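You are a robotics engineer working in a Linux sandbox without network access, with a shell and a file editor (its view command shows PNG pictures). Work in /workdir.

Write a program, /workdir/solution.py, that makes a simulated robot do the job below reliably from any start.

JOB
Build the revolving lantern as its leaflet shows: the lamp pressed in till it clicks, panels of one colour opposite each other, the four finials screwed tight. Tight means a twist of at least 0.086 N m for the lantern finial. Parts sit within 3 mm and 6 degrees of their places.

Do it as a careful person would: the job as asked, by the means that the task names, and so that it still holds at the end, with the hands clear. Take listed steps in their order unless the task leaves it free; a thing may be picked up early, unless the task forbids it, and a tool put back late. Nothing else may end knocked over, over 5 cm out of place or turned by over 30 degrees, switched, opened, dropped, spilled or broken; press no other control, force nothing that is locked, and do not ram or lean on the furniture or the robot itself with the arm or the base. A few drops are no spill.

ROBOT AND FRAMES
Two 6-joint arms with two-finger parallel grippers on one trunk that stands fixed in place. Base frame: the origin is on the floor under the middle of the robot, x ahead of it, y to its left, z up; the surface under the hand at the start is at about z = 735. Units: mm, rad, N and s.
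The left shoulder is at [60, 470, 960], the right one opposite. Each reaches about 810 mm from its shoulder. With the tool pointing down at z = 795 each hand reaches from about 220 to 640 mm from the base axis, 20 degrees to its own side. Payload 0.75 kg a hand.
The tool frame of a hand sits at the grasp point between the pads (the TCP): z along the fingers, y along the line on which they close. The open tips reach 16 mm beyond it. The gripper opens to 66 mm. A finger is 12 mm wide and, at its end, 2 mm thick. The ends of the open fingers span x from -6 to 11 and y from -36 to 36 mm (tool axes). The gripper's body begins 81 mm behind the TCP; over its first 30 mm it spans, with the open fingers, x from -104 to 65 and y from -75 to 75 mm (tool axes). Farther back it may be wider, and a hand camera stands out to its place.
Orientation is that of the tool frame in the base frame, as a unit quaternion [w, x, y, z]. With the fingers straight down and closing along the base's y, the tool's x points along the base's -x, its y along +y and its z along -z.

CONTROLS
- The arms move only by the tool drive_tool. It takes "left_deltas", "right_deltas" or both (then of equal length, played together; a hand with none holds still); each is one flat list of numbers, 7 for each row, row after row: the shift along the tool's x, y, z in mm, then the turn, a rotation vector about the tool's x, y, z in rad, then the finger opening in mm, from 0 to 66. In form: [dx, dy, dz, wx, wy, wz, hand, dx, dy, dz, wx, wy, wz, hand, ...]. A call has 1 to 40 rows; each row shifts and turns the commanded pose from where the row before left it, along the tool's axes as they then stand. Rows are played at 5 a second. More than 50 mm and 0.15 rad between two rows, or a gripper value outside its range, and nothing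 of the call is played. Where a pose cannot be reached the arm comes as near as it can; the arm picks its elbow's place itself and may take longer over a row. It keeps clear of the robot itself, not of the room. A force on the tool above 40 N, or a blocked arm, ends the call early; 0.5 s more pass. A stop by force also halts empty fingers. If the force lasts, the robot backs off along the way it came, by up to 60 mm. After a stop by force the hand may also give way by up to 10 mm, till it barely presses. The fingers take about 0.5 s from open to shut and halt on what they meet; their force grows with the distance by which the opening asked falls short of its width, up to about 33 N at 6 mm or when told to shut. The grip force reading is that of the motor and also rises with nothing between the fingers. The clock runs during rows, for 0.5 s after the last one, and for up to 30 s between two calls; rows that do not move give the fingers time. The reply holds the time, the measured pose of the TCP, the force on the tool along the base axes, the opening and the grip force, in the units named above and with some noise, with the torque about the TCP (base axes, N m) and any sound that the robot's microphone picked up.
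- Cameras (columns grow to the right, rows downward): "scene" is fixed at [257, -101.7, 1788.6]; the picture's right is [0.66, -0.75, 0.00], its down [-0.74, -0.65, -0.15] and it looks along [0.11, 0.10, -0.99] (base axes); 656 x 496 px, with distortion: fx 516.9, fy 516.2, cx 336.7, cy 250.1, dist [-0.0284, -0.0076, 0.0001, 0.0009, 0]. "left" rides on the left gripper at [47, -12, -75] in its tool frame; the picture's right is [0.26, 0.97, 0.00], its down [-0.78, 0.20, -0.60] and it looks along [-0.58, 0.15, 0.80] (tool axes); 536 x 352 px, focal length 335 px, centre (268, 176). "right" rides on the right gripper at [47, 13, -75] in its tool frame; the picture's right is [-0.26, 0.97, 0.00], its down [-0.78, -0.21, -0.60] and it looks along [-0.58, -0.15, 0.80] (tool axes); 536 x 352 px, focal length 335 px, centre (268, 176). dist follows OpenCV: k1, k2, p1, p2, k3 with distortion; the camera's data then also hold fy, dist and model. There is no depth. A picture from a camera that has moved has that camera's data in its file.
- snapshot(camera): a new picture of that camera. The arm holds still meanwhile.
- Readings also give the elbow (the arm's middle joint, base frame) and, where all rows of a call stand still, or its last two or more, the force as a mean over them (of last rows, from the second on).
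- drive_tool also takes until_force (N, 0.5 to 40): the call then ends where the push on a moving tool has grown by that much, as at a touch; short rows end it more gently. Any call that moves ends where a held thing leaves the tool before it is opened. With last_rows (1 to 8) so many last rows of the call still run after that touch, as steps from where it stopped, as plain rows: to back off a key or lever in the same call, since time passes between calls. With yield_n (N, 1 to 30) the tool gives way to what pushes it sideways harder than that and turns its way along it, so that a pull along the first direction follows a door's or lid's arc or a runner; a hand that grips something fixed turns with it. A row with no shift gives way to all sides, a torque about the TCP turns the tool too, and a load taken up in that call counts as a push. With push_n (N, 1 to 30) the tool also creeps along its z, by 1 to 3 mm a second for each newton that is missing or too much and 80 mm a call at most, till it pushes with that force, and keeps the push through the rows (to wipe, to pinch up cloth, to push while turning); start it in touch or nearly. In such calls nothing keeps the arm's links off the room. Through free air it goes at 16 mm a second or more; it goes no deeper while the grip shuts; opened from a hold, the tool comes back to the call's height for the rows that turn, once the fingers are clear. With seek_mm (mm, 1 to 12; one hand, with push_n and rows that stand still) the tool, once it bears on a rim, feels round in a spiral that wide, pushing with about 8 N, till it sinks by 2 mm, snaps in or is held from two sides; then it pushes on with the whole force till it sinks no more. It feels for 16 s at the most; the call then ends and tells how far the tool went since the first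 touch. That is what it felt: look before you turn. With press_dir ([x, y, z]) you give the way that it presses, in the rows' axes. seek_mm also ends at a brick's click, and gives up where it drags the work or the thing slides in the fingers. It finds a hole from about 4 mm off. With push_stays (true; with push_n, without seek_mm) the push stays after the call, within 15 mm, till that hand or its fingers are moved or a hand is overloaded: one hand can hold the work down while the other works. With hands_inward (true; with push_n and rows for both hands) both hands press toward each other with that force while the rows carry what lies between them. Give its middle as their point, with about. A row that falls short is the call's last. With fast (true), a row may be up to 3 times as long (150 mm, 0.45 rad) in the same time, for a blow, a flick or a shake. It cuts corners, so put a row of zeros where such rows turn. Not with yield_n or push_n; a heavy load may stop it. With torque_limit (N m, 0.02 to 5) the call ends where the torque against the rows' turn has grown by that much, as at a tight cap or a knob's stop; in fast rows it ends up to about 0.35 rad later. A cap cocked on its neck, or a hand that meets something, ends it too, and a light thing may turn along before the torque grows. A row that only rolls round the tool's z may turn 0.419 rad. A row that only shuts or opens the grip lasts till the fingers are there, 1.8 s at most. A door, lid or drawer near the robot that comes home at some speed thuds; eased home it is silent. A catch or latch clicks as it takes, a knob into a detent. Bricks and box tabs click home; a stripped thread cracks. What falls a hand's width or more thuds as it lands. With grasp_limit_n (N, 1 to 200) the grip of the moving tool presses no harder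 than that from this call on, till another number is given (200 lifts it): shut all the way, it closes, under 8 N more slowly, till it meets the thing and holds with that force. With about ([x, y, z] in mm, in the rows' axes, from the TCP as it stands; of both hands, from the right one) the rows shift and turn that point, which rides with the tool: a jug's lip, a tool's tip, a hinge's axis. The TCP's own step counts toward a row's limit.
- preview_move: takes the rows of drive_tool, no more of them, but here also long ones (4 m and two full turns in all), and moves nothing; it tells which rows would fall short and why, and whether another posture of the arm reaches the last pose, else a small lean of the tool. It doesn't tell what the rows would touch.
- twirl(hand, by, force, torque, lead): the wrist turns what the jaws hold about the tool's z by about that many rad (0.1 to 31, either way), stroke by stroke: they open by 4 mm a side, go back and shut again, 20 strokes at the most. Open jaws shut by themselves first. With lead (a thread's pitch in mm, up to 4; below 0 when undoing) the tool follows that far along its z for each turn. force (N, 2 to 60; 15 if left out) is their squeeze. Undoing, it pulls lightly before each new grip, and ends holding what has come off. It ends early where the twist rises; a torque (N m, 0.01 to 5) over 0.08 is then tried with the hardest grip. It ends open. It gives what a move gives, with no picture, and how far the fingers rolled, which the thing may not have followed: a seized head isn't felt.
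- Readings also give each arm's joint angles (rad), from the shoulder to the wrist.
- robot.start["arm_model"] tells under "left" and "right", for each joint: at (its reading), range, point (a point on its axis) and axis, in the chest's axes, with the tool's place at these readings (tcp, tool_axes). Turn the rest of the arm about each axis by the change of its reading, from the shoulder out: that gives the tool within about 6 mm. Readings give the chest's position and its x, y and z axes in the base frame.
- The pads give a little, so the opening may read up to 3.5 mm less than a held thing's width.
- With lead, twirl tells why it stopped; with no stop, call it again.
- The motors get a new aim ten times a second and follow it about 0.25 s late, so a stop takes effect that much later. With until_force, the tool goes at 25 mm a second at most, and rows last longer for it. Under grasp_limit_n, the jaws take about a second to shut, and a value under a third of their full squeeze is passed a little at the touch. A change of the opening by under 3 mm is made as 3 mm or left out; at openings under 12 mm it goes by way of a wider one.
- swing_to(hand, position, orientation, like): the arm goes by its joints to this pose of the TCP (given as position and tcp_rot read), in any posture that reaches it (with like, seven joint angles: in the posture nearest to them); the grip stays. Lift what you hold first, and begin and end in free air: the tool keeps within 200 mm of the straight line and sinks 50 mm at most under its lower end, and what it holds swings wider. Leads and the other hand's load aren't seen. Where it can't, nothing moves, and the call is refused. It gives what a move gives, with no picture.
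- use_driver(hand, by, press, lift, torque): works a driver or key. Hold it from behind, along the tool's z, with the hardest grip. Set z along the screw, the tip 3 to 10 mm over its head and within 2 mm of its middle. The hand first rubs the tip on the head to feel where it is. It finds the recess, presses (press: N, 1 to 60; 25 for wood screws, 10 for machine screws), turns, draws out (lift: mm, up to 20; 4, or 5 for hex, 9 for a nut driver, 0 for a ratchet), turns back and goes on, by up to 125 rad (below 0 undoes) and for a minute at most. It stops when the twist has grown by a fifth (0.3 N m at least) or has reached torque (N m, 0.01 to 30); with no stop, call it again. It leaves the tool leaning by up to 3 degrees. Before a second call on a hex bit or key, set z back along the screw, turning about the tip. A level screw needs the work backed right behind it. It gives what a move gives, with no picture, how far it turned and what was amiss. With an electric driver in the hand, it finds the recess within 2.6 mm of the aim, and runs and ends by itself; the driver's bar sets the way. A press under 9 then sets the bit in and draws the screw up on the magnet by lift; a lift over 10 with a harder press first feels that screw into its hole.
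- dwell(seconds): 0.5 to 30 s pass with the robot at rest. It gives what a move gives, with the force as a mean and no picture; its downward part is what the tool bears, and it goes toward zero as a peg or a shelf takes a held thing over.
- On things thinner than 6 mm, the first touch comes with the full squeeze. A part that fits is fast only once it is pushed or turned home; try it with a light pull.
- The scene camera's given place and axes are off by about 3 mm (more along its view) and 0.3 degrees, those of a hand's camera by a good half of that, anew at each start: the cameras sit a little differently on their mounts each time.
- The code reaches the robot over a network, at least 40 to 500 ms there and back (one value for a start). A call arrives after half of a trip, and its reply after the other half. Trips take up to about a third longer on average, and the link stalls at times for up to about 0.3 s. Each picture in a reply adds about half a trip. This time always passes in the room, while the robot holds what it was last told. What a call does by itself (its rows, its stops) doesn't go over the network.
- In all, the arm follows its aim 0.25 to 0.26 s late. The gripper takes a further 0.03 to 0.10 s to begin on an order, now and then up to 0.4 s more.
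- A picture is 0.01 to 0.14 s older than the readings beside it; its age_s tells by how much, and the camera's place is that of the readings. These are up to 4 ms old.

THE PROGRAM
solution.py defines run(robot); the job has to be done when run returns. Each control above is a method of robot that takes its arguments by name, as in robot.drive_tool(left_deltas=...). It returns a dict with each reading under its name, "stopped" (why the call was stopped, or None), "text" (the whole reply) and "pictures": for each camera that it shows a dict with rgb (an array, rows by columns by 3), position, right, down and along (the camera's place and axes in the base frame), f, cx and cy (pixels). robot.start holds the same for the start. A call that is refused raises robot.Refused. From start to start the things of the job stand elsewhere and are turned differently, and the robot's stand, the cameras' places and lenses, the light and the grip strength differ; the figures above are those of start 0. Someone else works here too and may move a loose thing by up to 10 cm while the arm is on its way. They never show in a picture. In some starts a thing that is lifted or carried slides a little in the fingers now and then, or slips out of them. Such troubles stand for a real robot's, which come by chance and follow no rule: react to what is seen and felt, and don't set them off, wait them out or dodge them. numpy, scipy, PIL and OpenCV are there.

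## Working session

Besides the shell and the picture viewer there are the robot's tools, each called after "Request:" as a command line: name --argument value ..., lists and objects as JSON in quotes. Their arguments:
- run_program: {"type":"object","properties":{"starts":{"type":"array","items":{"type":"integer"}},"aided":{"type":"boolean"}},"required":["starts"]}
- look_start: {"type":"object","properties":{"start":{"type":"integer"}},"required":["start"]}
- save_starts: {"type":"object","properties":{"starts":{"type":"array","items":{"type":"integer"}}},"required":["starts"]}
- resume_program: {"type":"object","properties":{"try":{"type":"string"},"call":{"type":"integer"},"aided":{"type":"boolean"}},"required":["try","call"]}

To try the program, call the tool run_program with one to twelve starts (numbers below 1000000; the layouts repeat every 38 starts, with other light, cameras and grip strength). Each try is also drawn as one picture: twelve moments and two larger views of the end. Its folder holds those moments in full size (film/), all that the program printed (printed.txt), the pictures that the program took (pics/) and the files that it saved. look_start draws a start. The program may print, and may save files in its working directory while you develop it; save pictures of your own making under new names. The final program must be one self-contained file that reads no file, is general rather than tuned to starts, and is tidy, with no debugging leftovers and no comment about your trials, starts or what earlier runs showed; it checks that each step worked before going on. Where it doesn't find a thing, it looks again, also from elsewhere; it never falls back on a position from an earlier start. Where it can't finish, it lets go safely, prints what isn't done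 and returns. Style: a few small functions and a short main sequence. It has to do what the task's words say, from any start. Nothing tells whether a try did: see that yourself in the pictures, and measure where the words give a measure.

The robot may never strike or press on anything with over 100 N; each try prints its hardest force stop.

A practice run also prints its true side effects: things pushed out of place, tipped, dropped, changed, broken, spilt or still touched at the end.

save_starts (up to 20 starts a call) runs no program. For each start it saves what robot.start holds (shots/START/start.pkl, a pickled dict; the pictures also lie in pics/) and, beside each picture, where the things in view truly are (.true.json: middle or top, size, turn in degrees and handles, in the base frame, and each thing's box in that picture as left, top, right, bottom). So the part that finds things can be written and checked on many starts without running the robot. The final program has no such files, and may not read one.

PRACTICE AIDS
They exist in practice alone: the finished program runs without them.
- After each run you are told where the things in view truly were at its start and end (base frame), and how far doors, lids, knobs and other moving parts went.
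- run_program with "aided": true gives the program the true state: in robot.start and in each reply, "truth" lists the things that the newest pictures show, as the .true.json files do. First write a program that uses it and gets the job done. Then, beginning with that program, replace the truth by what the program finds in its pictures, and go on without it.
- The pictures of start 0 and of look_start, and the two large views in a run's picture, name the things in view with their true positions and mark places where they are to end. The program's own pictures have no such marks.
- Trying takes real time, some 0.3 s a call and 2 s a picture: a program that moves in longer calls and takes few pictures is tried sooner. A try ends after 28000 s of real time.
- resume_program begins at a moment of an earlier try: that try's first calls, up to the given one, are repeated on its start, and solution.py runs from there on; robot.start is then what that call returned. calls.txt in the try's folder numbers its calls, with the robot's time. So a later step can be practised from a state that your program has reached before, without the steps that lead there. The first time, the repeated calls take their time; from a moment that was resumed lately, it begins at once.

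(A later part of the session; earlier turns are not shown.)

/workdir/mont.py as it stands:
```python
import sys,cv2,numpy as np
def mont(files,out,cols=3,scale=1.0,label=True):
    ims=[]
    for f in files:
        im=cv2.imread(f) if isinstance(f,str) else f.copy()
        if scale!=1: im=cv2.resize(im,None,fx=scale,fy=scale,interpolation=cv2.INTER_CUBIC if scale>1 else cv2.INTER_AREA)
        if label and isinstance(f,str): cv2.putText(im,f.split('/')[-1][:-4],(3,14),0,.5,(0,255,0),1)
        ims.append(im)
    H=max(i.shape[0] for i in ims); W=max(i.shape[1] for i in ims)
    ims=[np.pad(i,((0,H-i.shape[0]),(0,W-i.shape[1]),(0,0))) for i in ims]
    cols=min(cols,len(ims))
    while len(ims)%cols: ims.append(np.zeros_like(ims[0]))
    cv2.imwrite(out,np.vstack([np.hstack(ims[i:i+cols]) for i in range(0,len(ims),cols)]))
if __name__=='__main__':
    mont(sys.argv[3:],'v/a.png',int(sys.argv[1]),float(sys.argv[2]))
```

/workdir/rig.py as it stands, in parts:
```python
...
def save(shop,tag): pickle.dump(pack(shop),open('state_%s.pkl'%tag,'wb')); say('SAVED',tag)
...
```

View /workdir/m037.png

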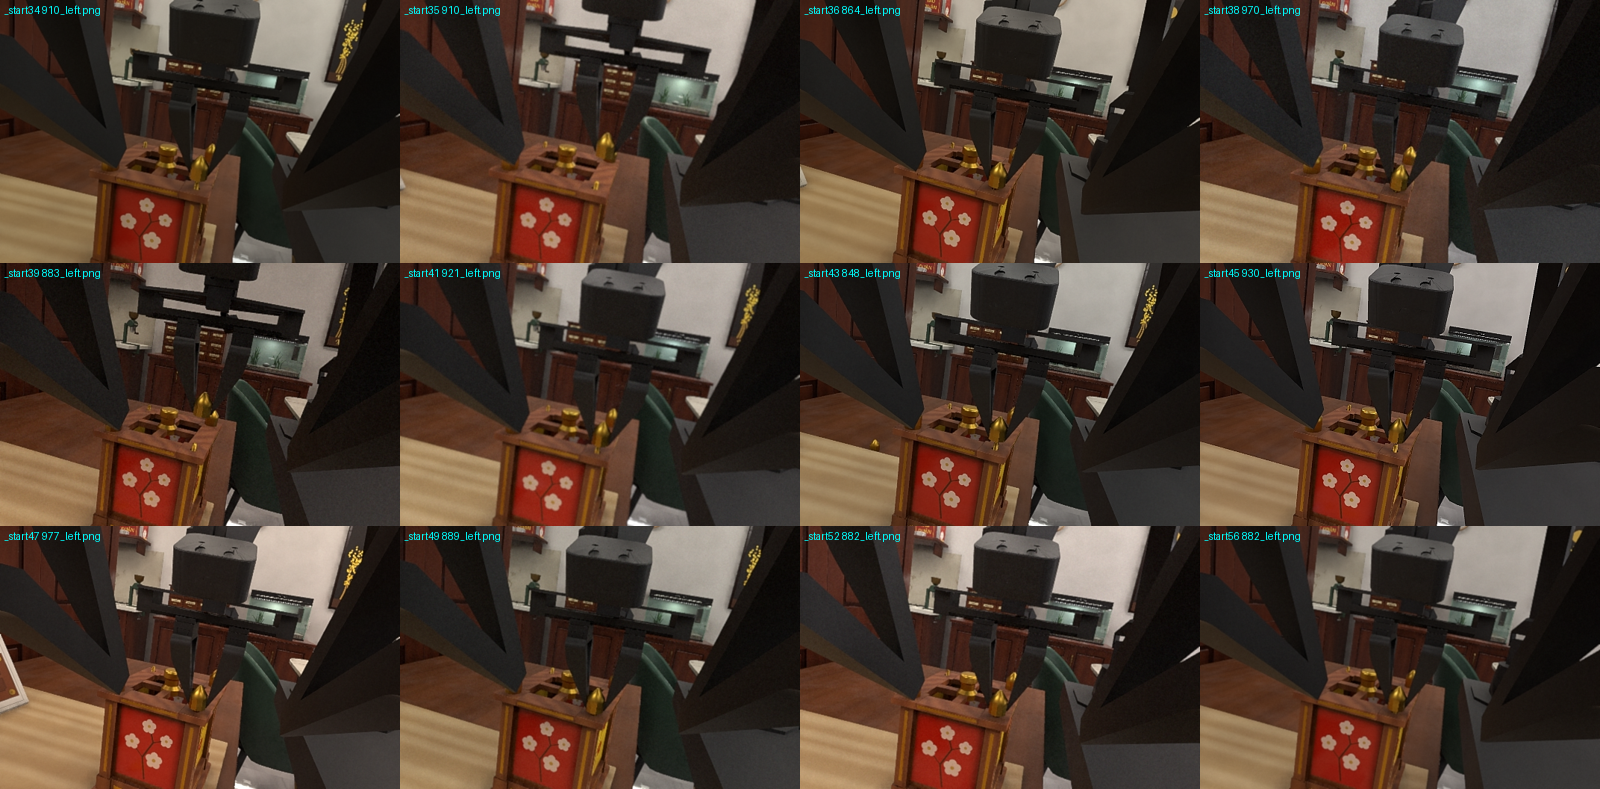

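```bash
cd /workdir && cat src/g_world.py src/h_survey.py
```

```text
# ---------------------------------------------------------------- the work place: what is where, and ways through it

PARKED = {"left": pointing((270, 560, 1010), 25), "right": pointing((270, -560, 1010), -25)}
TUCKED = {"left": pointing((270, 170, 1070), -50), "right": pointing((270, -170, 1070), 50)}
WORK_PLACE = np.array([(x, y, BOARD_Z) for x in range(260, 700, 40) for y in range(-400, 340, 40)])
SIGHT = unit([0, -0.14, 1])
SWEEP = [(350, -300), (350, -80), (550, -80), (550, -300), (380, 120), (400, 320), (560, 100), (420, -520)]


class Workshop:
    def __init__(self, robot):
        self.robot = robot
        self.arms = self.left, self.right = Arm(robot, "left"), Arm(robot, "right")
        self.things, self.bench, self.newest = [], None, None
        self.scene_shift, self.side_fix = np.zeros(3), np.eye(4)
        self.setbacks, self.random = 0, np.random.default_rng(0)

    def whim(self):
        """Noise for the cost of a choice. It grows with the setbacks in a row, so that a new try goes another way."""
        return self.random.uniform(0, 0.8) * self.setbacks

    def other(self, arm):
        return self.right if arm is self.left else self.left

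    def resting(self, *but):
        return [t for t in self.things if t not in (*but, self.left.held, self.right.held)]

    @property
    def base(self):
        return next(t for t in self.things if t.kind is BASE)

    def loose(self, *kinds):
        """The things of these kinds that are not yet part of the lantern; one that is in a hand comes first."""
        things = [t for t in self.things if t.kind in kinds and t.seat is None]
        return sorted(things, key=lambda t: t not in (self.left.held, self.right.held))

    def mounted(self):
        return [t for t in self.things if t.seat is not None]

    def mount(self, thing, seat):
        thing.seat, thing.pose, self.newest = seat, self.base.pose @ seat, thing

    def move_lantern(self, T):
        for thing in self.mounted():
            thing.pose = T @ thing.seat

    def top_at(self, points):
        """Height of the board or the table under points."""
        p = apply(inv(self.bench.pose), points)[..., :2]
        return np.where(((p > BOARD.min(0)[:2]) & (p < BOARD.max(0)[:2])).all(-1), BOARD_Z, TABLE_Z)

    def obstacles(self, *but):
        return [TABLE, self.bench.body, PLATFORM] + [t.body for t in self.resting(*but)]

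    # -- moving

    def room(self, arm, q, obstacles, opening=None):
        return min(clearance(shape, at, obstacles) for shape, at in arm.bodies(q, opening))

    def raised(self, arm, q, height):
        """The posture q with the tool lifted to a height, and drawn in as far as that needs."""
        T = tool_at(arm.side, q)
        inward = unit((SHOULDER[arm.side] - T[:3, 3]) * (1, 1, 0))
        options = (arm.solve(pose(UP * (height - T[2, 3]) + inward * d) @ T) for d in range(0, 200, 15))
        return q if height <= T[2, 3] else next((o for o in options if o is not None), q)

    def route(self, arm, goal, obstacles):
        start = arm.joints
        ends = [(tool_at(arm.side, q)[:3, 3], self.room(arm, q, obstacles)) for q in (start, goal)]

        def clear(q, margin):
            here = tool_at(arm.side, q)[:3, 3]
            need = min(margin, *(room - 2 + margin / 160 * np.linalg.norm(here - end) for end, room in ends))
            return self.room(arm, q, obstacles) > need

        def stepped_out(q):
            options = [arm.solve(pose(step) @ tool_at(arm.side, q)) for step in circle(25, 20, 8)]
            return max([q] + [o for o in options if o is not None], key=lambda o: self.room(arm, o, obstacles))

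        for margin, detour in ((16, False), (12, True), (6, False), (6, True)):
            first, last = map(stepped_out, (start, goal)) if detour else (start, goal)
            for height in (0, 830, 870, 910, 950, 1000, 1050, 1110):
                stations = [start, first, self.raised(arm, first, height), self.raised(arm, last, height), last, goal]
                path = joint_path(arm.side, stations)
                if all(clear(q, margin) for a, b in zip([start] + path, path) for q in ((a + b) / 2, b)):
                    return path
        return None

    def travel(self, arm, T, opening=None, rest=0):
        """Take the tool to a pose by a free way; the other arm makes room if it has to."""
        goal, other = arm.solve(T, -0.02), self.other(arm)
        if goal is None:
            raise Trouble(f"the {arm.side} arm can't reach {T[:3, 3].round()}")
        if opening is not None:
            arm.opening = opening
        path = None
        if other.held or self.room(arm, goal, other.bodies()) > 25:
            path = self.route(arm, goal, self.obstacles() + other.bodies())
        if path is None and T is not PARKED[arm.side]:
            self.park(other)
            path = self.route(arm, goal, self.obstacles() + other.bodies())
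        if path is None:
            raise Trouble(f"no free way for the {arm.side} arm")
        arm.follow(path, rest=rest)

    def park(self, *arms):
        for arm in arms:
            if np.linalg.norm(gap(arm.pose, PARKED[arm.side])[:3]) > 40:
                self.travel(arm, PARKED[arm.side])

    # -- looking

    def out_of_sight(self, arm):
        """A resting pose in which the arm hides little of the work place from the scene camera."""
        def hidden(T):
            eye = self.robot.start["pictures"]["scene"]["position"]
            return sum(shape.hides(apply(inv(at), WORK_PLACE), apply(inv(at), eye)).mean()
                       for shape, at in arm.bodies(arm.solve(T)))

        return min(PARKED[arm.side], TUCKED[arm.side], key=hidden)

    def scene_view(self):
        for arm in self.arms:
            if self.bench:
                self.travel(arm, self.out_of_sight(arm))
            else:
                arm.follow(joint_path(arm.side, [arm.joints, arm.solve(self.out_of_sight(arm))]))
        picture = self.robot.snapshot(camera="scene")["pictures"]["scene"]
        return View(picture, pose(self.scene_shift) @ camera_of(picture))

    def viewpoints(self, arm, point, distance, tilts=(-20, 0, 20, 40)):
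        """The arm's postures in which its camera looks at a point between the open fingers."""
        for bearing, tilt in itertools.product(range(0, 360, 15), tilts):
            T = pointing(point, bearing, tilt) @ pose(-apply(arm.mount, SIGHT * distance))
            if arm.solve(T, 0.03) is not None:
                yield arm.solve(T)

    def look_at(self, point, distance, arms=None, but=()):
        """A picture of a point, from a free and unhindered viewpoint close to the arm's posture."""
        obstacles, screens, options = self.obstacles(), self.obstacles(*but), []
        aims = np.array(point) + np.vstack([circle(12, 8, 5), [0, 0, 4]])
        for arm, further in itertools.product(arms or self.arms, (0, 60, 130)):
            for q in self.viewpoints(arm, point, distance + further):
                away = np.abs(q - arm.joints) @ (1, 1, 1, 0.6, 0.6, 0.4)
                eye = (tool_at(arm.side, q) @ arm.mount)[:3, 3]
                options.append((away + further / 50 + angle(eye - point, UP) / 30 + 2 * self.whim(), arm, q, eye))
        for allowed in (0, 3, 6):
            for _, arm, q, eye in sorted(options, key=lambda o: o[0]):
                hidden = sum(shape.hides(apply(inv(at), aims), apply(inv(at), eye)) for shape, at in screens)
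                if np.count_nonzero(hidden) <= allowed and self.room(arm, q, obstacles, 66) > 20:
                    self.travel(arm, tool_at(arm.side, q), None if arm.held else 66.0, rest=1)
                    return arm.view()
        raise Trouble(f"no view of {np.round(point)}")

    def aim_across(self, arm, point, bearings, around):
        """Bring the arm's camera to look at a point from the side, about along one of the bearings."""
        options = []
        for distance in (220, 270, 330):
            for q in self.viewpoints(arm, point, distance, (15, 30, 42)):
                ahead = tool_at(arm.side, q)[:3, 2]
                amiss = min(abs(wrap(heading(ahead) - bearing)) for bearing in bearings) + angle(ahead, UP)
                options.append((amiss / 20 + strain(q) + distance / 50 + self.whim(), q))
        for _, q in sorted(options, key=lambda o: o[0]):
            if self.room(arm, q, self.obstacles() + around, 66) >= 30:
                return self.travel(arm, tool_at(arm.side, q), 66.0)
        raise Trouble("no view from the side")

    def known(self, *but):
        """The solids that hide what stands on the board."""
        return moved(self.bench.pose, [LEAFLET] + HOLDERS) + [s for t in self.resting(*but) for s in t.solids]

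    def candidates(self, view, thing, centre, span, rests=None):
        """Poses at which the view shows something like the thing, best first."""
        level = np.r_[centre[:2], self.top_at(centre)]
        for score, T in search(view, thing.kind, rests or thing.kind.rests, level, span, self.known(thing)):
            heart = apply(T, thing.kind.heart)
            ray = heart - view.camera[:3, 3]
            if score > 0.45:
                yield pose(ray / ray[2] * (self.top_at(heart) - level[2])) @ T

    def spot(self, view, thing, span=30):
        """Measure the thing's pose, if the view shows it, in whichever way it rests, near where it is thought to be."""
        results, around = [(0, None)], [t.body for t in self.resting(thing)]
        for _, rests in itertools.groupby(thing.kind.rests, key=lambda rest: round(rest[2, 2], 2)):
            for guess in itertools.islice(self.candidates(view, thing, thing.heart, span, list(rests)), 1):
                trial = Thing(thing.kind, guess)
                uneven = np.ptp(self.top_at(apply(guess, thing.kind.shape.corners))) > 0
                slack = (6, 6, 5, 8, 8, 10) if uneven else (6, 6, 1, 1, 1, 10)
                results.append(best_fit(view, trial, pose(trial.heart), slack, around))
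        found, T = max(results, key=lambda r: r[0])
        if found > thing.kind.faint:
            thing.pose = T
        return found > thing.kind.faint

    def confirm(self, view, thing, spare=0.0):
        """Improve the thing's pose, if the view shows it there."""
        found, T = best_fit(view, thing, pose(thing.heart), (3, 3, 1, 1, 1, 2), self.obstacles(thing)[1:])
        if found > thing.kind.faint + spare:
            thing.pose = T
        return found > thing.kind.faint + spare

    def inspect(self, thing, arms=None):
        view = self.look_at(thing.heart, 120 + 1.5 * thing.kind.shape.radius, arms, [thing])
        if thing.kind in (POST, PANEL) and thing.upright and self.confirm(view, thing, 0.12):
            return True
        return self.spot(view, thing) or self.confirm(view, thing, 0.27)

    def wide_views(self, *places):
        """Views of the whole work place with the area that each serves; first those of the given places."""
        for place in places:
            yield self.look_at(place, 400), place, 150
        yield self.scene_view(), np.array([480, -60, BOARD_Z]), (260, 540)
        for x, y in SWEEP:
            place = np.array([x, y, BOARD_Z])
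            yield self.look_at(place, 400), place, 160

    def locate(self, thing, arms=None):
        """Look closely at the thing; if it isn't there, hunt for it."""
        if self.inspect(thing, arms):
            return
        last = thing.pose
        for view, centre, span in self.wide_views(np.r_[thing.heart[:2], BOARD_Z]):
            for thing.pose in list(self.candidates(view, thing, centre, span))[:1]:
                if self.inspect(thing):
                    return
        thing.pose = last
        raise Trouble(f"the {thing.kind.name} wasn't found")


# ---------------------------------------------------------------- getting to know the place

UNSURE = 0.25


def find_racks_and_base(shop):
    """Find the racks and the base with the scene camera."""
    shop.scene_shift = np.zeros(3)
    view = shop.scene_view()
    racks = Thing(RACKS, search(view, RACKS, RACKS.rests, np.array([370, 40, BOARD_Z]), (110, 130))[0][1])
    refine([view], [(racks, pose(racks.heart), (9, 9, 0.3, 0.1, 0.1, 3))], reaches=(3, 2, 2, 1.5))
    shop.bench = Thing(BENCH, racks.pose)
    shop.things = [Thing(kind, racks.pose @ T) for kind, T in RACKED]
    hits = search(view, BASE, BASE.rests, np.array([500, -60, BOARD_Z]), (220, 340), shop.known())
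    shop.things.append(Thing(BASE, hits[0][1]))


def varied_viewpoints(shop, arm, point, count):
    """Postures that look at a point and differ as much as they can."""
    obstacles = shop.obstacles()
    options = [q for d in (230, 340) for q in shop.viewpoints(arm, point, d, (-25, 0, 25))]
    options = [q for q in options if abs(q[3]) < 1.2 and tool_at(arm.side, q)[2, 3] > 870
               and shop.room(arm, q, obstacles, 66) >= 30]
    if not options:
        raise Trouble("no view of the base")
    chosen = [min(options, key=lambda q: np.abs(q[3::2]).sum() + shop.whim())]
    while len(chosen) < count:
        chosen.append(max(options, key=lambda q: min(np.linalg.norm((q - c) * (1, 1, 1, 1, 1, 0.5)) for c in chosen)))
    return sorted(chosen, key=lambda q: q[5])


def sight_base(arm, base):
    """One measurement for the calibration, or None."""
    view = arm.view()
    rests = [turn("z", heading(base.pose[:3, 0]) + a) for a in range(-12, 13, 3)]
    seen = Thing(BASE, search(view, BASE, rests, base.pose[:3, 3], 70)[0][1])
    found, weights = refine([view], [(seen, pose(seen.pose[:3, 3]), (30, 30, 30, 8, 8, 8))],
                            reaches=(9, 8, 7, 6, 5, 4, 4, 3, 3, 2, 2, 1.5, 1.5, 1.5))
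    spread = np.linalg.inv(weights) + np.diag([0.2] * 3 + [0.002] * 3) ** 2
    whiten = np.linalg.cholesky(np.linalg.inv(spread)).T
    return (arm, arm.read, inv(view.camera) @ seen.pose, view.camera, whiten) if found[0] > 0.4 else None


def fit_arms(shop, sightings, rough):
    """Set the joint offsets and camera mounts that explain the sightings. Gives the base's pose and the misses."""
    spread = np.r_[10, 10, 0.5, np.radians([0.1, 0.1, 2]),
                   np.tile(np.r_[np.radians([1.5, 1, 1, 3, 3, 3]), 2, 2, 2, np.radians([0.2] * 3)], 2)]

    def misses(x):
        x = x * spread
        for arm, values in zip(shop.arms, x[6:].reshape(2, 12)):
            arm.offsets, arm.mount = values[:6], nudged(MOUNT[arm.side], values[6:])
        return np.array([whiten @ gap(camera @ seen, camera @ inv(tool_at(arm.side, read + arm.offsets) @ arm.mount)
                                      @ nudged(rough, x[:6])) for arm, read, seen, camera, whiten in sightings])

    x = least_squares(lambda x: np.r_[misses(x).ravel(), x], np.zeros(30), loss="soft_l1", f_scale=2.5).x
    return nudged(rough, x[:6] * spread[:6]), np.linalg.norm(misses(x), axis=1)


def calibrate(shop):
    """Learn from views of the base where the hands truly are."""
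    base, sightings, misses = shop.base, [], []
    rough = base.pose
    for arm in shop.arms:
        for q in varied_viewpoints(shop, arm, base.heart, 6):
            q = np.clip(q, LOWEST + arm.offsets + 0.03, HIGHEST + arm.offsets - 0.03)
            shop.travel(arm, tool_at(arm.side, q), rest=1)
            sightings += filter(None, [sight_base(arm, base)])
            if sightings:
                base.pose, misses = fit_arms(shop, sightings, rough)
        shop.park(arm)
    if any(sum(s[0] is arm and miss < 7 for s, miss in zip(sightings, misses)) < 5 for arm in shop.arms):
        raise Trouble("the views of the base disagree")
    shop.scene_shift = base.pose[:3, 3] - rough[:3, 3]
    for thing in shop.resting(base) + [shop.bench]:
        thing.pose = pose(shop.scene_shift) @ thing.pose


def find_loose_parts(shop):
    """Find the parts that lie about; the lamp is listed first, then the others from near to far."""
    wanted, racked = [ROOF, DRUM, LAMP] + [FINIAL] * 4, len(shop.things)
    for view, centre, span in shop.wide_views():
        for kind in dict.fromkeys(wanted):
            for T in list(shop.candidates(view, Thing(kind, None), centre, span)):
                thing = Thing(kind, T)
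                if kind in wanted and clearance(*thing.body, [t.body for t in shop.things]) > -1 \
                        and all(np.linalg.norm(t.heart - thing.heart) > 22 for t in shop.things):
                    shop.things.append(thing)
                    wanted.remove(kind)
        if not wanted:
            shop.things[racked:] = sorted(shop.things[racked:], key=lambda t: (
                t.kind is not LAMP, np.linalg.norm(t.heart - SHOULDER["right"])))
            return
    raise Trouble("not found: " + ", ".join(kind.name for kind in wanted))


def sight_racks(shop):
    """Measure the racks with the left hand's camera, and tell the red panels from the yellow ones."""
    racks = Thing(RACKS, shop.bench.pose)
    view = shop.look_at(apply(racks.pose, (125, 80, 50)), 400, [shop.left])
    racks.pose = search(view, RACKS, RACKS.rests, racks.heart, 25)[0][1]
    found, _ = refine([view], [(racks, pose(racks.heart), (4, 4, 1, 0.2, 0.2, 1))])
    if found[0] < 0.4:
        raise Trouble("the racks don't show")
    shop.bench.pose = racks.pose
    for thing, (_, holder) in zip(shop.things, RACKED):
        thing.pose = racks.pose @ holder
    shares = {panel: yellowness(shop, view, panel) for panel in shop.loose(PANEL)}
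    second, third = sorted(shares.values())[1:3]
    if not second <= UNSURE <= third or third - second < 0.15:
        raise Trouble("the panels' colours don't show")
    for panel, share in shares.items():
        panel.red = share <= second


def yellowness(shop, view, panel):
    """The share of yellow in what the view shows of a panel's faces."""
    points = apply(panel.pose, [(x, 0, z) for x in range(-36, 37, 6) for z in range(20, 95, 6)])
    points, eye = points[view.sees(points)], view.camera[:3, 3]
    for shape, at in shop.obstacles(panel):
        points = points[~shape.hides(apply(inv(at), points), apply(inv(at), eye))]
    columns, rows = view.project(points).round().astype(int).T
    NOTE("yellow", len(points), view.colours["gold"][rows, columns].sum() / max(1, len(points)))
    return view.colours["gold"][rows, columns].mean() if len(points) > 12 else UNSURE
```

```bash
cd /workdir && python - <<'E'
import glob,os
from PIL import Image, ImageDraw
p=sorted(glob.glob('runs/037_start45/pics/*.png'),key=lambda s:int(os.path.basename(s).split('_')[0]))[:58]
W,H=200,131
M=Image.new('RGB',(W*8,H*8))
for i,f in enumerate(p):
    im=Image.open(f).convert('RGB').resize((W,H)); ImageDraw.Draw(im).text((2,2),os.path.basename(f)[:-4],fill=(0,255,255))
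    M.paste(im,(W*(i%8),H*(i//8)))
M.save('m45.png')
E
cat rp.py | head -60; cat h.py; ls runs/037_start45/pics | head -8
```

```text
"""replay the two-view measures of a run: python rp.py RUN starts steps"""
from rig import *
import re,h
def sequences(run,start):
    d='/workdir/runs/%03d_start%d/'%(run,start); step=None; seq=[]; out=[]
    for l in open(d+'log.txt'):
        m=re.search(r'=== STEP (\d+)',l)
        if m or 'TROUBLE' in l:
            if seq: out.append((step,seq,bool(m))); seq=[]
            if m: step=int(m[1])
        m=re.search(r'fit v\[(\d+), (\d+)\] (\w+) ',l)
        if m: seq.append([d+'v/%04d_%s.pkl'%(int(m[k]),m[3]) for k in (1,2)])
    if seq: out.append((step,seq,False))
    return out
def fake(arm,f,e):
    d=pickle.load(open(f,'rb')); d['picture']['rgb']=cv2.imdecode(d['png'],1); arm.width=e['width']; arm.opening=e['opening']
    class R:
        def snapshot(s,camera): return {'pictures':{camera:d['picture']}}
    arm.robot=R(); return d
SEATS={'lamp':[shift(z=12.5)],'drum':[shift(z=39)],'roof':[shift(z=136)],'post':[turn('z',a)@shift(50,50,31) for a in (0,90,180,270)],'panel':[turn('z',a)@shift(0,50,31) for a in (0,90,180,270)],'finial':[turn('z',a)@shift(50,50,148.2) for a in (0,90,180,270)]}
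def rel(kind,base,T):
    foot=apply(T,(0,0,kind.shape.corners[:,2].min()))
    r=[apply(inv(base@s),foot)-(0,0,kind.shape.corners[:,2].min()) for s in SEATS[kind.name]]
    return min(r,key=lambda p:np.hypot(*p[:2]))
def replay(seq,show=None):
    st=pickle.load(open(seq[0][0],'rb'))['state']; shop=Workshop(R0); unpack(shop,st); out=[]
    for fo,fs in seq:
        st=pickle.load(open(fo,'rb'))['state']; d=fake(shop.right,fo,st['arms'][1]); fake(shop.left,fs,st['arms'][0]); k=shop.right.held.kind
        old=rel(k,d['things'][1][1],d['things'][0][1])
        try: h.measure(shop); new=rel(k,shop.base.pose,shop.right.held.pose)
        except Trouble as e: new=np.full(3,np.nan); print(fo[-30:],e)
        out.append((int(fo.split('/')[-1][:4]),old,new,shop.right.grip.copy(),shop.base.pose.copy(),LAST[0]))
        if show is not None: show(out[-1][0],LAST[1],LAST[2])
    return k.name,out
LAST=[None]*3; _r=h.refine
def r_(views,free,*a,**k):
    r=_r(views,free,*a,**k)
    if len(views)>1: LAST[:]=r[0],views,[Thing(t.kind,t.pose) for t,_,_ in free]
    return r
h.refine=r_; h.NOTE=lambda *a:None
def job(a):
    run,s,step,seq,ok=a
    return (s,step,ok,*replay(seq[:2]+seq[2:][-6:]))
if __name__=='__main__':
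    import multiprocessing as mp
    cv2.setNumThreads(1)
    run=int(sys.argv[1]); steps=eval(sys.argv[3])
    jobs=[(run,s,*q) for s in eval(sys.argv[2]) for q in sequences(run,s) if q[0] in steps]
    res=mp.Pool(2).map(job,jobs,1); pickle.dump(res,open('rp.pkl','wb'))
    for name in SEATS:
        R=[r for r in res if r[3]==name]
        if not R: continue
        ins=np.array([np.r_[o[1],o[2]] for r in R if r[2] for o in r[4][-(1 if name=='lamp' else 2):]])
        dg=np.array([gap(a[3],b[3]) for r in R for a,b in zip(r[4][1:],r[4][2:])])*[1,1,1,57,57,57]
        db=np.array([gap(a[4],b[4]) for r in R for a,b in zip(r[4][1:],r[4][2:])])*[1,1,1,57,57,57]
        f=np.array([o[5] for r in R for o in r[4]])
        print(name,len(ins),'old rms',np.sqrt((ins[:,:2]**2).mean(0)),'max %.1f'%np.hypot(*ins[:,:2].T).max(),'new rms',np.sqrt(np.nanmean(ins[:,3:5]**2,0)),'max %.1f'%np.nanmax(np.hypot(*ins[:,3:5].T)),'\n    dgrip',dg.std(0),'dbase',db.std(0),'found',f.mean(0),f.min(0))
import sys,pickle,glob,json,time,os
sys.path.insert(0,'/workdir')
for _f in sorted(glob.glob('/workdir/src/*.py')): exec(compile(open(_f).read(),_f,'exec'))
def NOTE(*a): pass
np.set_printoptions(precision=2,suppress=True,linewidth=170)
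from mont import mont
def draw(view,things,s=2,gamma=.8,roi=None,around=(),col=(0,255,0),blind=False):
    im=(view.layers['light'][...,::-1]/255.)**(2*gamma)*255
    if blind: im[view.blind]*=[1.8,1,1]
    im=cv2.resize(im.clip(0,255).astype(np.uint8),None,fx=s,fy=s,interpolation=cv2.INTER_CUBIC)
    for t in things:
        i=showing(view,t,[o.body for o in things if o is not t]+list(around))
        if len(i):
          for u in view.project(apply(t.pose,t.kind.shape.points[i])):
            x,y=np.round((u+.5)*s-.5).astype(int); im[max(y,0):y+2,max(x,0):x+2]=col
    if roi: x,y,w,h=[int(a*s) for a in roi]; im=im[max(y,0):y+h,max(x,0):x+w]
    return im
def desc(T): return '(%.1f %.1f %.1f | yaw %.1f lean %.1f>%.0f)'%(*T[:3,3],heading(T[:3,0]),angle(T[:3,2],UP),heading(T[:3,2]))
000_left.json
000_left.png
000_right.json
000_right.png
000_scene.json
000_scene.png
004_scene.json
004_scene.png
```

View /workdir/m45.png

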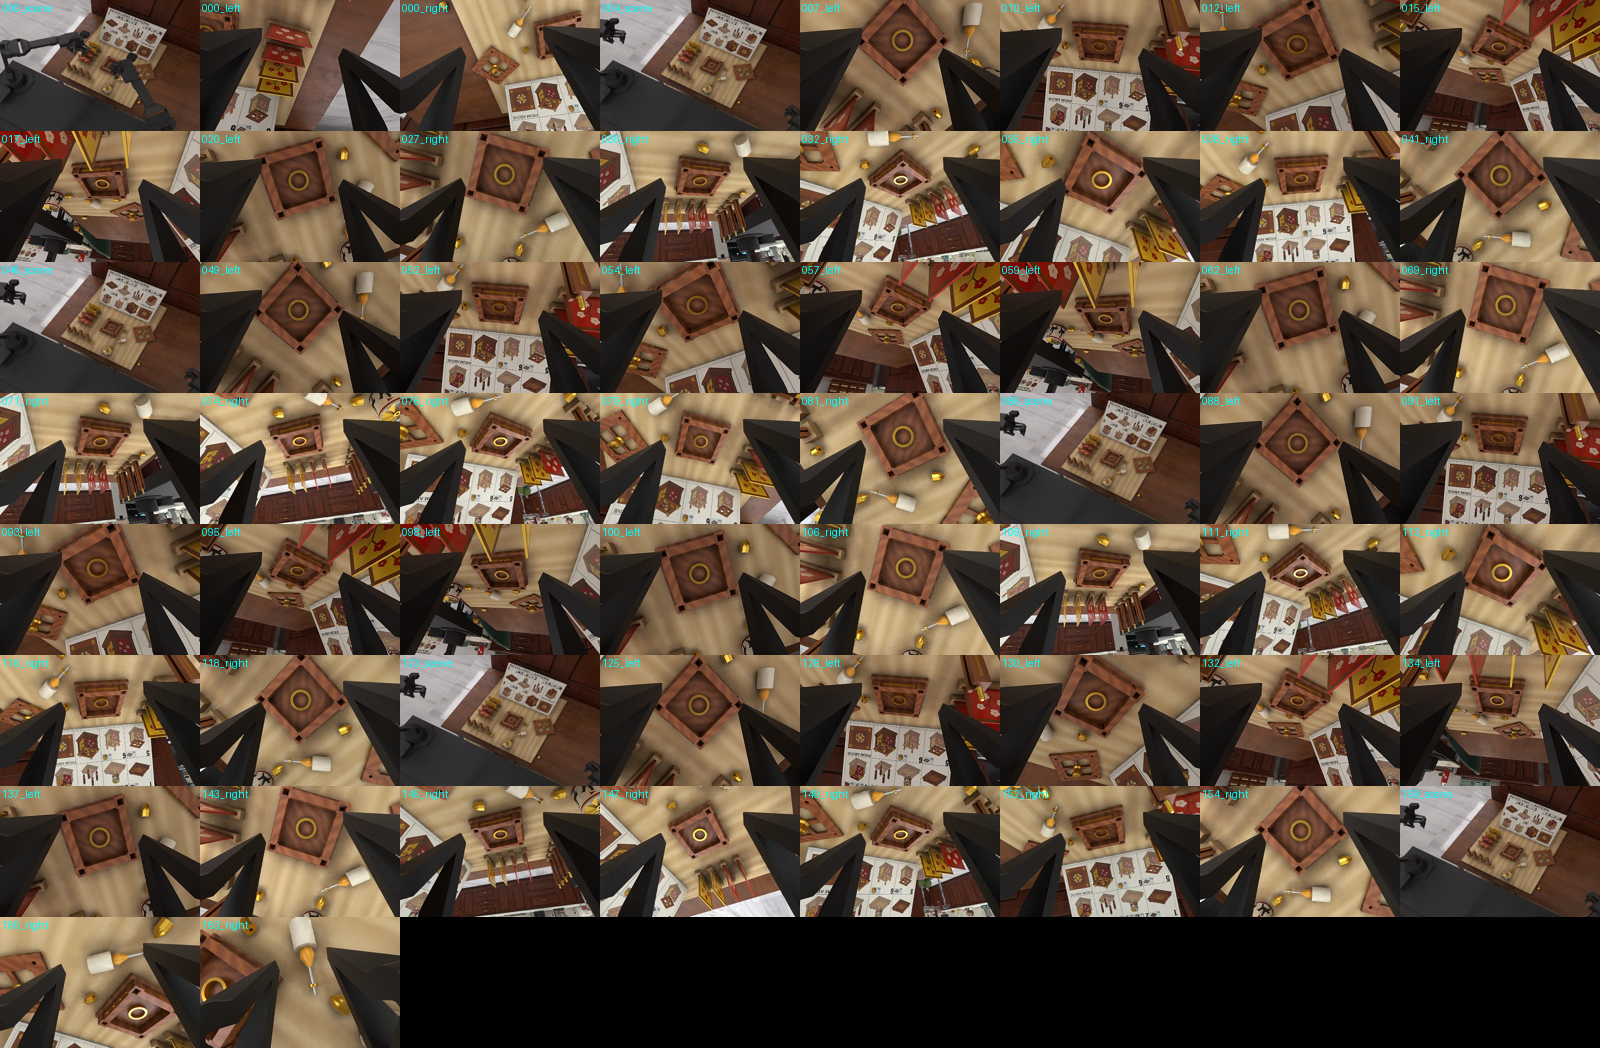

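```bash
cd /workdir && cat runs/037_start45/pics/015_left.json | head -c 700; echo; sed -n 1,200p src/e_view.py; cat rig.py | head -50
```

```text
{"position": [383.7, 247.9, 971.3], "right": [0.8796, 0.472, -0.0609], "down": [0.2611, -0.3716, 0.8909], "along": [0.3978, -0.7995, -0.4501], "f": 334.9, "cx": 268.0, "cy": 176.0, "age_s": 0.021}


# ---------------------------------------------------------------- pictures

def ramp(x, low, high):
    return np.clip((x - low) / (high - low), 0, 1)


def camera_of(picture):
    axes = np.c_[picture["right"], picture["down"], picture["along"]]
    return pose(picture["position"], Rotation.from_matrix(axes).as_matrix())


class View:
    """A picture, prepared for finding edges and colours, with the place of its camera."""

    def __init__(self, picture, camera, hand=()):
        self.camera, self.hand = camera, list(hand)
        self.lens = np.array([[picture["f"], 0, picture["cx"] - 0.5],
                              [0, picture.get("fy", picture["f"]), picture["cy"] - 0.5], [0, 0, 1]])
        rgb = cv2.undistort(picture["rgb"], self.lens, np.array(picture.get("dist", [0.0] * 5))).astype(np.float32)
        red, green, blue = np.log(cv2.GaussianBlur(rgb, (0, 0), 0.8) + 6).transpose(2, 0, 1)
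        gold = ramp(green - blue, 0.5, 0.9)
        self.colours = {"gold": gold, "gilt": cv2.dilate(ramp(green - blue, 0.48, 0.68), np.ones((5, 5))),
                        "white": ramp(red - blue, 0.45, 0.3) * ramp(green, 4.2, 4.5),
                        "brown": ramp(red - green, 0.28, 0.4) * (1 - gold),
                        "vivid": np.maximum(gold, ramp(red - green, 0.7, 0.9)),
                        "wood": ramp(red - green, 0.4, 0.3) * ramp(green - blue, 0.15, 0.25) * (1 - gold)}
        self.layers = {"light": cv2.GaussianBlur(np.sqrt(rgb * 255), (0, 0), 0.6),
                       "gold": np.dstack([60 * ramp(green - blue, 0.35, 0.95)] * 3)}
        grey = (red < 4.45) & (np.abs(red - blue) < 0.36) & (red - green < 0.22)
        grey = cv2.morphologyEx(grey.astype(np.uint8), cv2.MORPH_OPEN, np.ones((7, 7)))
        self.blind = cv2.dilate(grey, np.ones((7, 7))) > 0
        self.size = self.blind.shape[::-1]
        self.edge_maps = {}

    def project(self, points):
        p = apply(inv(self.camera), points) @ self.lens.T
        return p[:, :2] / np.maximum(p[:, 2:], 1)

    def covered(self, solids, border=3):
        """The pixels that convex solids take up."""
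        mask = np.zeros(self.blind.shape, np.uint8)
        for solid in solids:
            if apply(inv(self.camera), solid)[:, 2].min() > 1:
                hull = cv2.convexHull(self.project(solid).round().clip(-30000, 30000).astype(np.int32))
                cv2.fillConvexPoly(mask, hull, 1)
        return cv2.dilate(mask, np.ones((2 * border + 1,) * 2)) > 0

    def sees(self, points):
        uv = self.project(points).round().astype(int)
        inside = (uv > 2).all(1) & (uv < np.array(self.size) - 3).all(1)
        in_hand = np.linalg.norm(points - self.camera[:3, 3], axis=1) < 112
        inside[inside] = in_hand[inside] | ~self.blind[uv[inside, 1], uv[inside, 0]]
        return inside

    def normals(self, points, along):
        t = unit(self.project(points + 0.1 * along) - self.project(points))
        return np.c_[-t[:, 1], t[:, 0]]

    def edges(self, layer):
        """For each of twelve directions, a map of where the picture changes along it."""
        if layer not in self.edge_maps:
            gx, gy = (cv2.Sobel(self.layers[layer], -1, *d) / 8 for d in ((1, 0), (0, 1)))
            slopes = [np.linalg.norm(gx * math.cos(a) + gy * math.sin(a), axis=2)
                      for a in np.arange(12) * np.pi / 12]
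            self.edge_maps[layer] = [cv2.GaussianBlur(ramp(slopes[k] - slopes[k - 6], 1, 9), (0, 0), 1.2)
                                     for k in range(12)]
        return self.edge_maps[layer]

    def slopes(self, layer, uv, normals, steps):
        """How fast the picture changes across each edge, at half-pixel steps along its normal."""
        profile, steps = 0, np.r_[steps[0] - 0.5, steps, steps[-1] + 0.5]
        for aside in (-1, 0, 1):
            at = uv[:, None] + aside * normals[:, None, ::-1] * (1, -1) + steps[:, None] * normals[:, None]
            profile += cv2.remap(self.layers[layer], at.astype(np.float32), None, cv2.INTER_LINEAR,
                                 borderMode=cv2.BORDER_REPLICATE) / 3
        return np.linalg.norm(profile[:, 2:] - profile[:, :-2], axis=2)

    def match(self, layer, uv, normals, reach):
        """How far along its normal each pixel lies from a clear edge, and how clear that is."""
        steps = np.arange(-reach - 0.5, reach + 0.51, 0.5)
        slope = self.slopes(layer, uv, normals, steps)
        before, here, after = slope[:, :-2], slope[:, 1:-1], slope[:, 2:]
        nearness = np.exp(-0.5 * (steps[1:-1] / (0.6 * reach)) ** 2)
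        merit = ((here >= after) & (here > before)) * np.minimum(here, 25) * nearness
        best = np.arange(len(uv)), merit.argmax(1)
        vertex = 0.25 * (before - after)[best] / np.minimum((before - 2 * here + after)[best], -1e-6)
        weight = ramp(here[best], 3, 13) * (merit[best] > 0)
        return np.where(weight > 0, steps[1:-1][best[1]] + vertex, 0), weight

    def trace(self, thing, index):
        """Pixels and normals of a thing's edge samples, the samples, and how their pixels move with them."""
        shape = thing.kind.shape
        points = apply(thing.pose, shape.points[index])
        normals = self.normals(points, shape.along[index] @ thing.pose[:3, :3].T)
        p = apply(inv(self.camera), points)
        gradients = np.c_[normals, -(normals * p[:, :2]).sum(1) / p[:, 2]] * self.lens[0, 0] / p[:, 2:]
        return self.project(points), normals, points, gradients @ self.camera[:3, :3].T


def search(view, kind, rests, centre, span, known=()):
    """Slide the kind in each of its rests over a level area, leaving out what the known solids cover.

    Gives (score, pose) pairs, best first.
    """
    pitch = np.linalg.norm(centre - view.camera[:3, 3]) / view.lens[0, 0]
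    half = (np.ones(2) * span / pitch).astype(int)
    size = tuple(2 * half + 1)
    hidden = view.blind | view.covered(known)
    maps = {name: np.where(hidden, 0.25, m).astype(np.float32)
            for name, m in [*enumerate(view.edges(kind.layer)), *view.colours.items()]}
    to_pixels = view.lens @ inv(view.camera)[:3]

    def mean(names, points):
        total = np.zeros(size[::-1], np.float32)
        for name, point in zip(names, points):
            H = to_pixels @ np.array([[pitch, 0, 0, 0], [0, pitch, 0, 0], [*point - pitch * np.r_[half, 0], 1]]).T
            total += cv2.warpPerspective(maps[name], H, size, flags=cv2.WARP_INVERSE_MAP, borderValue=0.25)
        return total / len(points)

    scores, rests = [], [shift(*-apply(rest, kind.heart)[:2]) @ rest for rest in rests]
    for rest in rests:
        T = pose(centre) @ rest
        index = kind.shape.outline(apply(inv(T), view.camera[:3, 3]))
        index = index[np.linspace(0, len(index) - 1, 60 + int(kind.shape.radius)).astype(int)]
        points = apply(T, kind.shape.points[index])
        normals = view.normals(points, kind.shape.along[index] @ T[:3, :3].T)
        score = mean(np.round(heading(normals.T) / 15).astype(int) % 12, points)
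        for colour, marks in kind.marks.items():
            score *= mean([colour] * len(marks), apply(T, marks)) ** (1 / len(kind.marks))
        scores.append(np.sqrt(score))
    best, which = np.max(scores, 0), np.argmax(scores, 0)
    peaks = np.argwhere(best == cv2.dilate(best, np.ones((5, 5))))
    peaks = sorted(map(tuple, peaks), key=lambda p: -best[p])[:40]
    return [(best[p], pose(centre + pitch * np.r_[p[::-1] - half, 0]) @ rests[which[p]]) for p in peaks]


def leverage(frame, points, gradients):
    """How much the pixels move as the points shift along, and turn about, the frame's axes."""
    gradients = gradients @ frame[:3, :3]
    return np.c_[gradients, np.cross(apply(inv(frame), points), gradients)]


def stepped(T, frame, step):
    return frame @ nudged(np.eye(4), step) @ inv(frame) @ T


def traces(views, free, shown):
    """For each thing in each view: its edge samples' pixels and normals, and how they move with all poses."""
    for (v, t), index in shown.items():
        uv, normals, points, gradients = views[v].trace(free[t][0], index)
        moves = np.zeros((len(uv), len(free), 6))
        moves[:, t] = leverage(free[t][1], points, gradients)
        if v:
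            moves[:, -1] -= leverage(free[-1][1], points, gradients)
        yield v, t, uv, normals, moves.reshape(len(uv), -1)


def rough_fit(views, free, shown, slack):
    """The steps, within the slack, after which most edge samples meet edges of the views."""
    few = {key: index[np.linspace(0, len(index) - 1, min(len(index), 130)).astype(int)] for key, index in shown.items()}
    edges, moves = zip(*[(views[v].slopes(free[t][0].kind.layer, uv, normals, np.arange(-60, 60.1, 0.5)), moves)
                         for v, t, uv, normals, moves in traces(views, free, few)])
    edges, moves = ramp(np.vstack(edges), 2, 11), (2 * np.vstack(moves) * slack).astype(np.float32)
    random, best = np.random.default_rng(0), np.zeros((1, len(slack)))
    for spread, blur in ((1, 5), (0.5, 4), (0.3, 3), (0.2, 2), (0.12, 1.5), (0.06, 1)):
        for _ in free:
            x = best[random.integers(len(best), size=3000)] + spread * random.normal(size=(3000, len(slack)))
            x = np.vstack([best, x]).astype(np.float32)
            near = cv2.GaussianBlur(edges, (0, 0), blur, sigmaY=0.01) - cv2.blur(edges, (31, 1)) / 2
            score = near[np.arange(len(edges)), (x @ moves.T + 120.5).astype(int).clip(0, 240)].mean(1)
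            best = x[np.argsort(0.006 / len(few) * (x ** 2).sum(1) - score)[:60]]
    return best[0] * slack


def refine(views, free, around=(), reaches=(4, 3, 3, 2, 2, 1.5, 1.5)):
    """Fit poses to the edges in the views. The cameras of all views but the first ride on the last thing.

    `free` lists (thing, frame, slack): how far (mm, degrees) the thing may be off along the frame's axes.
    Gives for each thing the share of its edges that were found, and the weight matrix of the fit.
    """
    things = [thing for thing, _, _ in free]
    starts, riders = [thing.pose for thing in things], [inv(things[-1].pose) @ view.camera for view in views[1:]]
    slack = np.concatenate([np.r_[s[:3], np.radians(s[3:])] for _, _, s in free])

    def place(x):
        for (thing, frame, _), start, step in zip(free, starts, x.reshape(-1, 6)):
            thing.pose = stepped(start, frame, step)
        for view, rider in zip(views[1:], riders):
            view.camera = things[-1].pose @ rider

    def visible():
        shown = {(v, t): showing(view, thing, [other.body for other in things if other is not thing] + [*around])
                 for v, view in enumerate(views) for t, thing in enumerate(things[:-1] if v else things)}
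        return {key: index for key, index in shown.items() if len(index) > 5}

    shown = visible()
    x = rough_fit(views, free, shown, slack) if shown else 0 * slack
    place(x)
"""dev harness: logging robot, state save/restore"""
import sys; sys.path.insert(0,'/workdir')
import h
from h import *
class Log:
    def __init__(s,robot): s.r=robot; s.start=robot.start; s.Refused=robot.Refused; s.n=0; s.t=robot.start.get('time_s',0); s.npic=0; s.truth=None
    def __getattr__(s,name):
        def call(**k):
            r=getattr(s.r,name)(**k); s.n+=1; s.t=r.get('time_s',s.t)
            if r.get('truth'): s.truth=r['truth']
            extra={a:b for a,b in r.items() if not a.startswith(('left','right','chest')) and a not in('text','pictures','time_s','truth','stops so far') and not a.startswith('stopped in') and b}
            if extra: say('  >>',name,extra)
            open('replies.txt','a').write('#%d %s %s\n%s\n'%(s.n,name,{a:(b if 'deltas' not in a else len(b)//7) for a,b in k.items()},r['text']))
            return r
        return call
LOG=None; VIEWS=[]
def say(*a): print('[%d %.0fs]'%(LOG.n,LOG.t),*a,file=open('log.txt','a'))
_vi=View.__init__
def _init(self,picture,camera,hand=()):
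    _vi(self,picture,camera,hand); self.picture=picture; self.no=LOG.n if LOG else 0
View.__init__=_init
def pack(shop): return dict(n=LOG.n,newest=shop.things.index(shop.newest) if shop.newest else None,things=[(t.kind.name,t.pose,{k:v for k,v in vars(t).items() if k not in('kind','pose')}) for t in shop.things],bench=None if shop.bench is None else shop.bench.pose,shift=shop.scene_shift,fix=shop.side_fix,
    arms=[dict(offsets=a.offsets,mount=a.mount,opening=a.opening,held=shop.things.index(a.held) if a.held else None,grip=a.grip,aim=a.aim,read=a.read,width=a.width) for a in shop.arms])
KINDS={k.name:k for k in (BASE,ROOF,DRUM,LAMP,FINIAL,POST,PANEL,BENCH,RACKS)}
def unpack(shop,d):
    shop.things=[Thing(KINDS[n],T) for n,T,_ in d['things']]; shop.bench=Thing(BENCH,d['bench']); shop.scene_shift=d['shift']; shop.side_fix=d.get('fix',np.eye(4))
    for t,e in zip(shop.things,d['things']): vars(t).update(e[2])
    if d.get('newest') is not None: shop.newest=shop.things[d['newest']]
    for a,e in zip(shop.arms,d['arms']): vars(a).update(e); a.held=None if e['held'] is None else shop.things[e['held']]
def save(shop,tag): pickle.dump(pack(shop),open('state_%s.pkl'%tag,'wb')); say('SAVED',tag)
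SHOP=[None]
h.NOTE=lambda *a: say('NOTE',*[x*[1,1,1,57.3,57.3,57.3] if np.shape(x)==(6,) else x for x in a],SHOP[0].right.reply['right_contact_force'])
def keep(view,tag,things=(),around=()):
    if LOG is None: return
    os.makedirs('v',exist_ok=True); name='v/%04d_%s'%(view.no,tag)
    pickle.dump(dict(picture={k:v for k,v in view.picture.items() if k!='rgb'},png=cv2.imencode('.jpg',view.picture['rgb'],[1,97,cv2.IMWRITE_JPEG_SAMPLING_FACTOR,cv2.IMWRITE_JPEG_SAMPLING_FACTOR_444])[1],camera=view.camera,hand=[(round(2*np.abs(s.corners[:,1]).min()-1),T) for s,T in view.hand],state=pack(SHOP[0]),things=[(t.kind.name,t.pose) for t in things]),open(name+'.pkl','wb'))
class R0: start=pickle.load(open('/workdir/shots/0/start.pkl','rb'))
def loadview(f):
    d=pickle.load(open(f,'rb')); d['picture']['rgb']=cv2.imdecode(d['png'],1)
    v=View(d['picture'],d['camera'],[(finger_shape(w),T) for w,T in d['hand']])
    for s,T in v.hand: v.blind|=v.covered(moved(T,fingers(d['hand'][0][0],root=box(27,(4,32),(-46,-50)))),2)
    shop=Workshop(R0)
    if d['state']['bench'] is not None: unpack(shop,d['state'])
    things=[Thing(frame_of(shop)[0].kind if n=='lantern' else KINDS[n],T) for n,T in d['things']]
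    return v,shop,things
_refine=h.refine
def refine_(views,free,around=(),*a,**k):
    before=[t.pose for t,_,_ in free]; r=_refine(views,free,around,*a,**k)
    if LOG and sys._getframe(1).f_code.co_name!='best_fit':
        for v in views: keep(v,free[0][0].kind.name.replace(' ',''),[t for t,_,_ in free],around)
```

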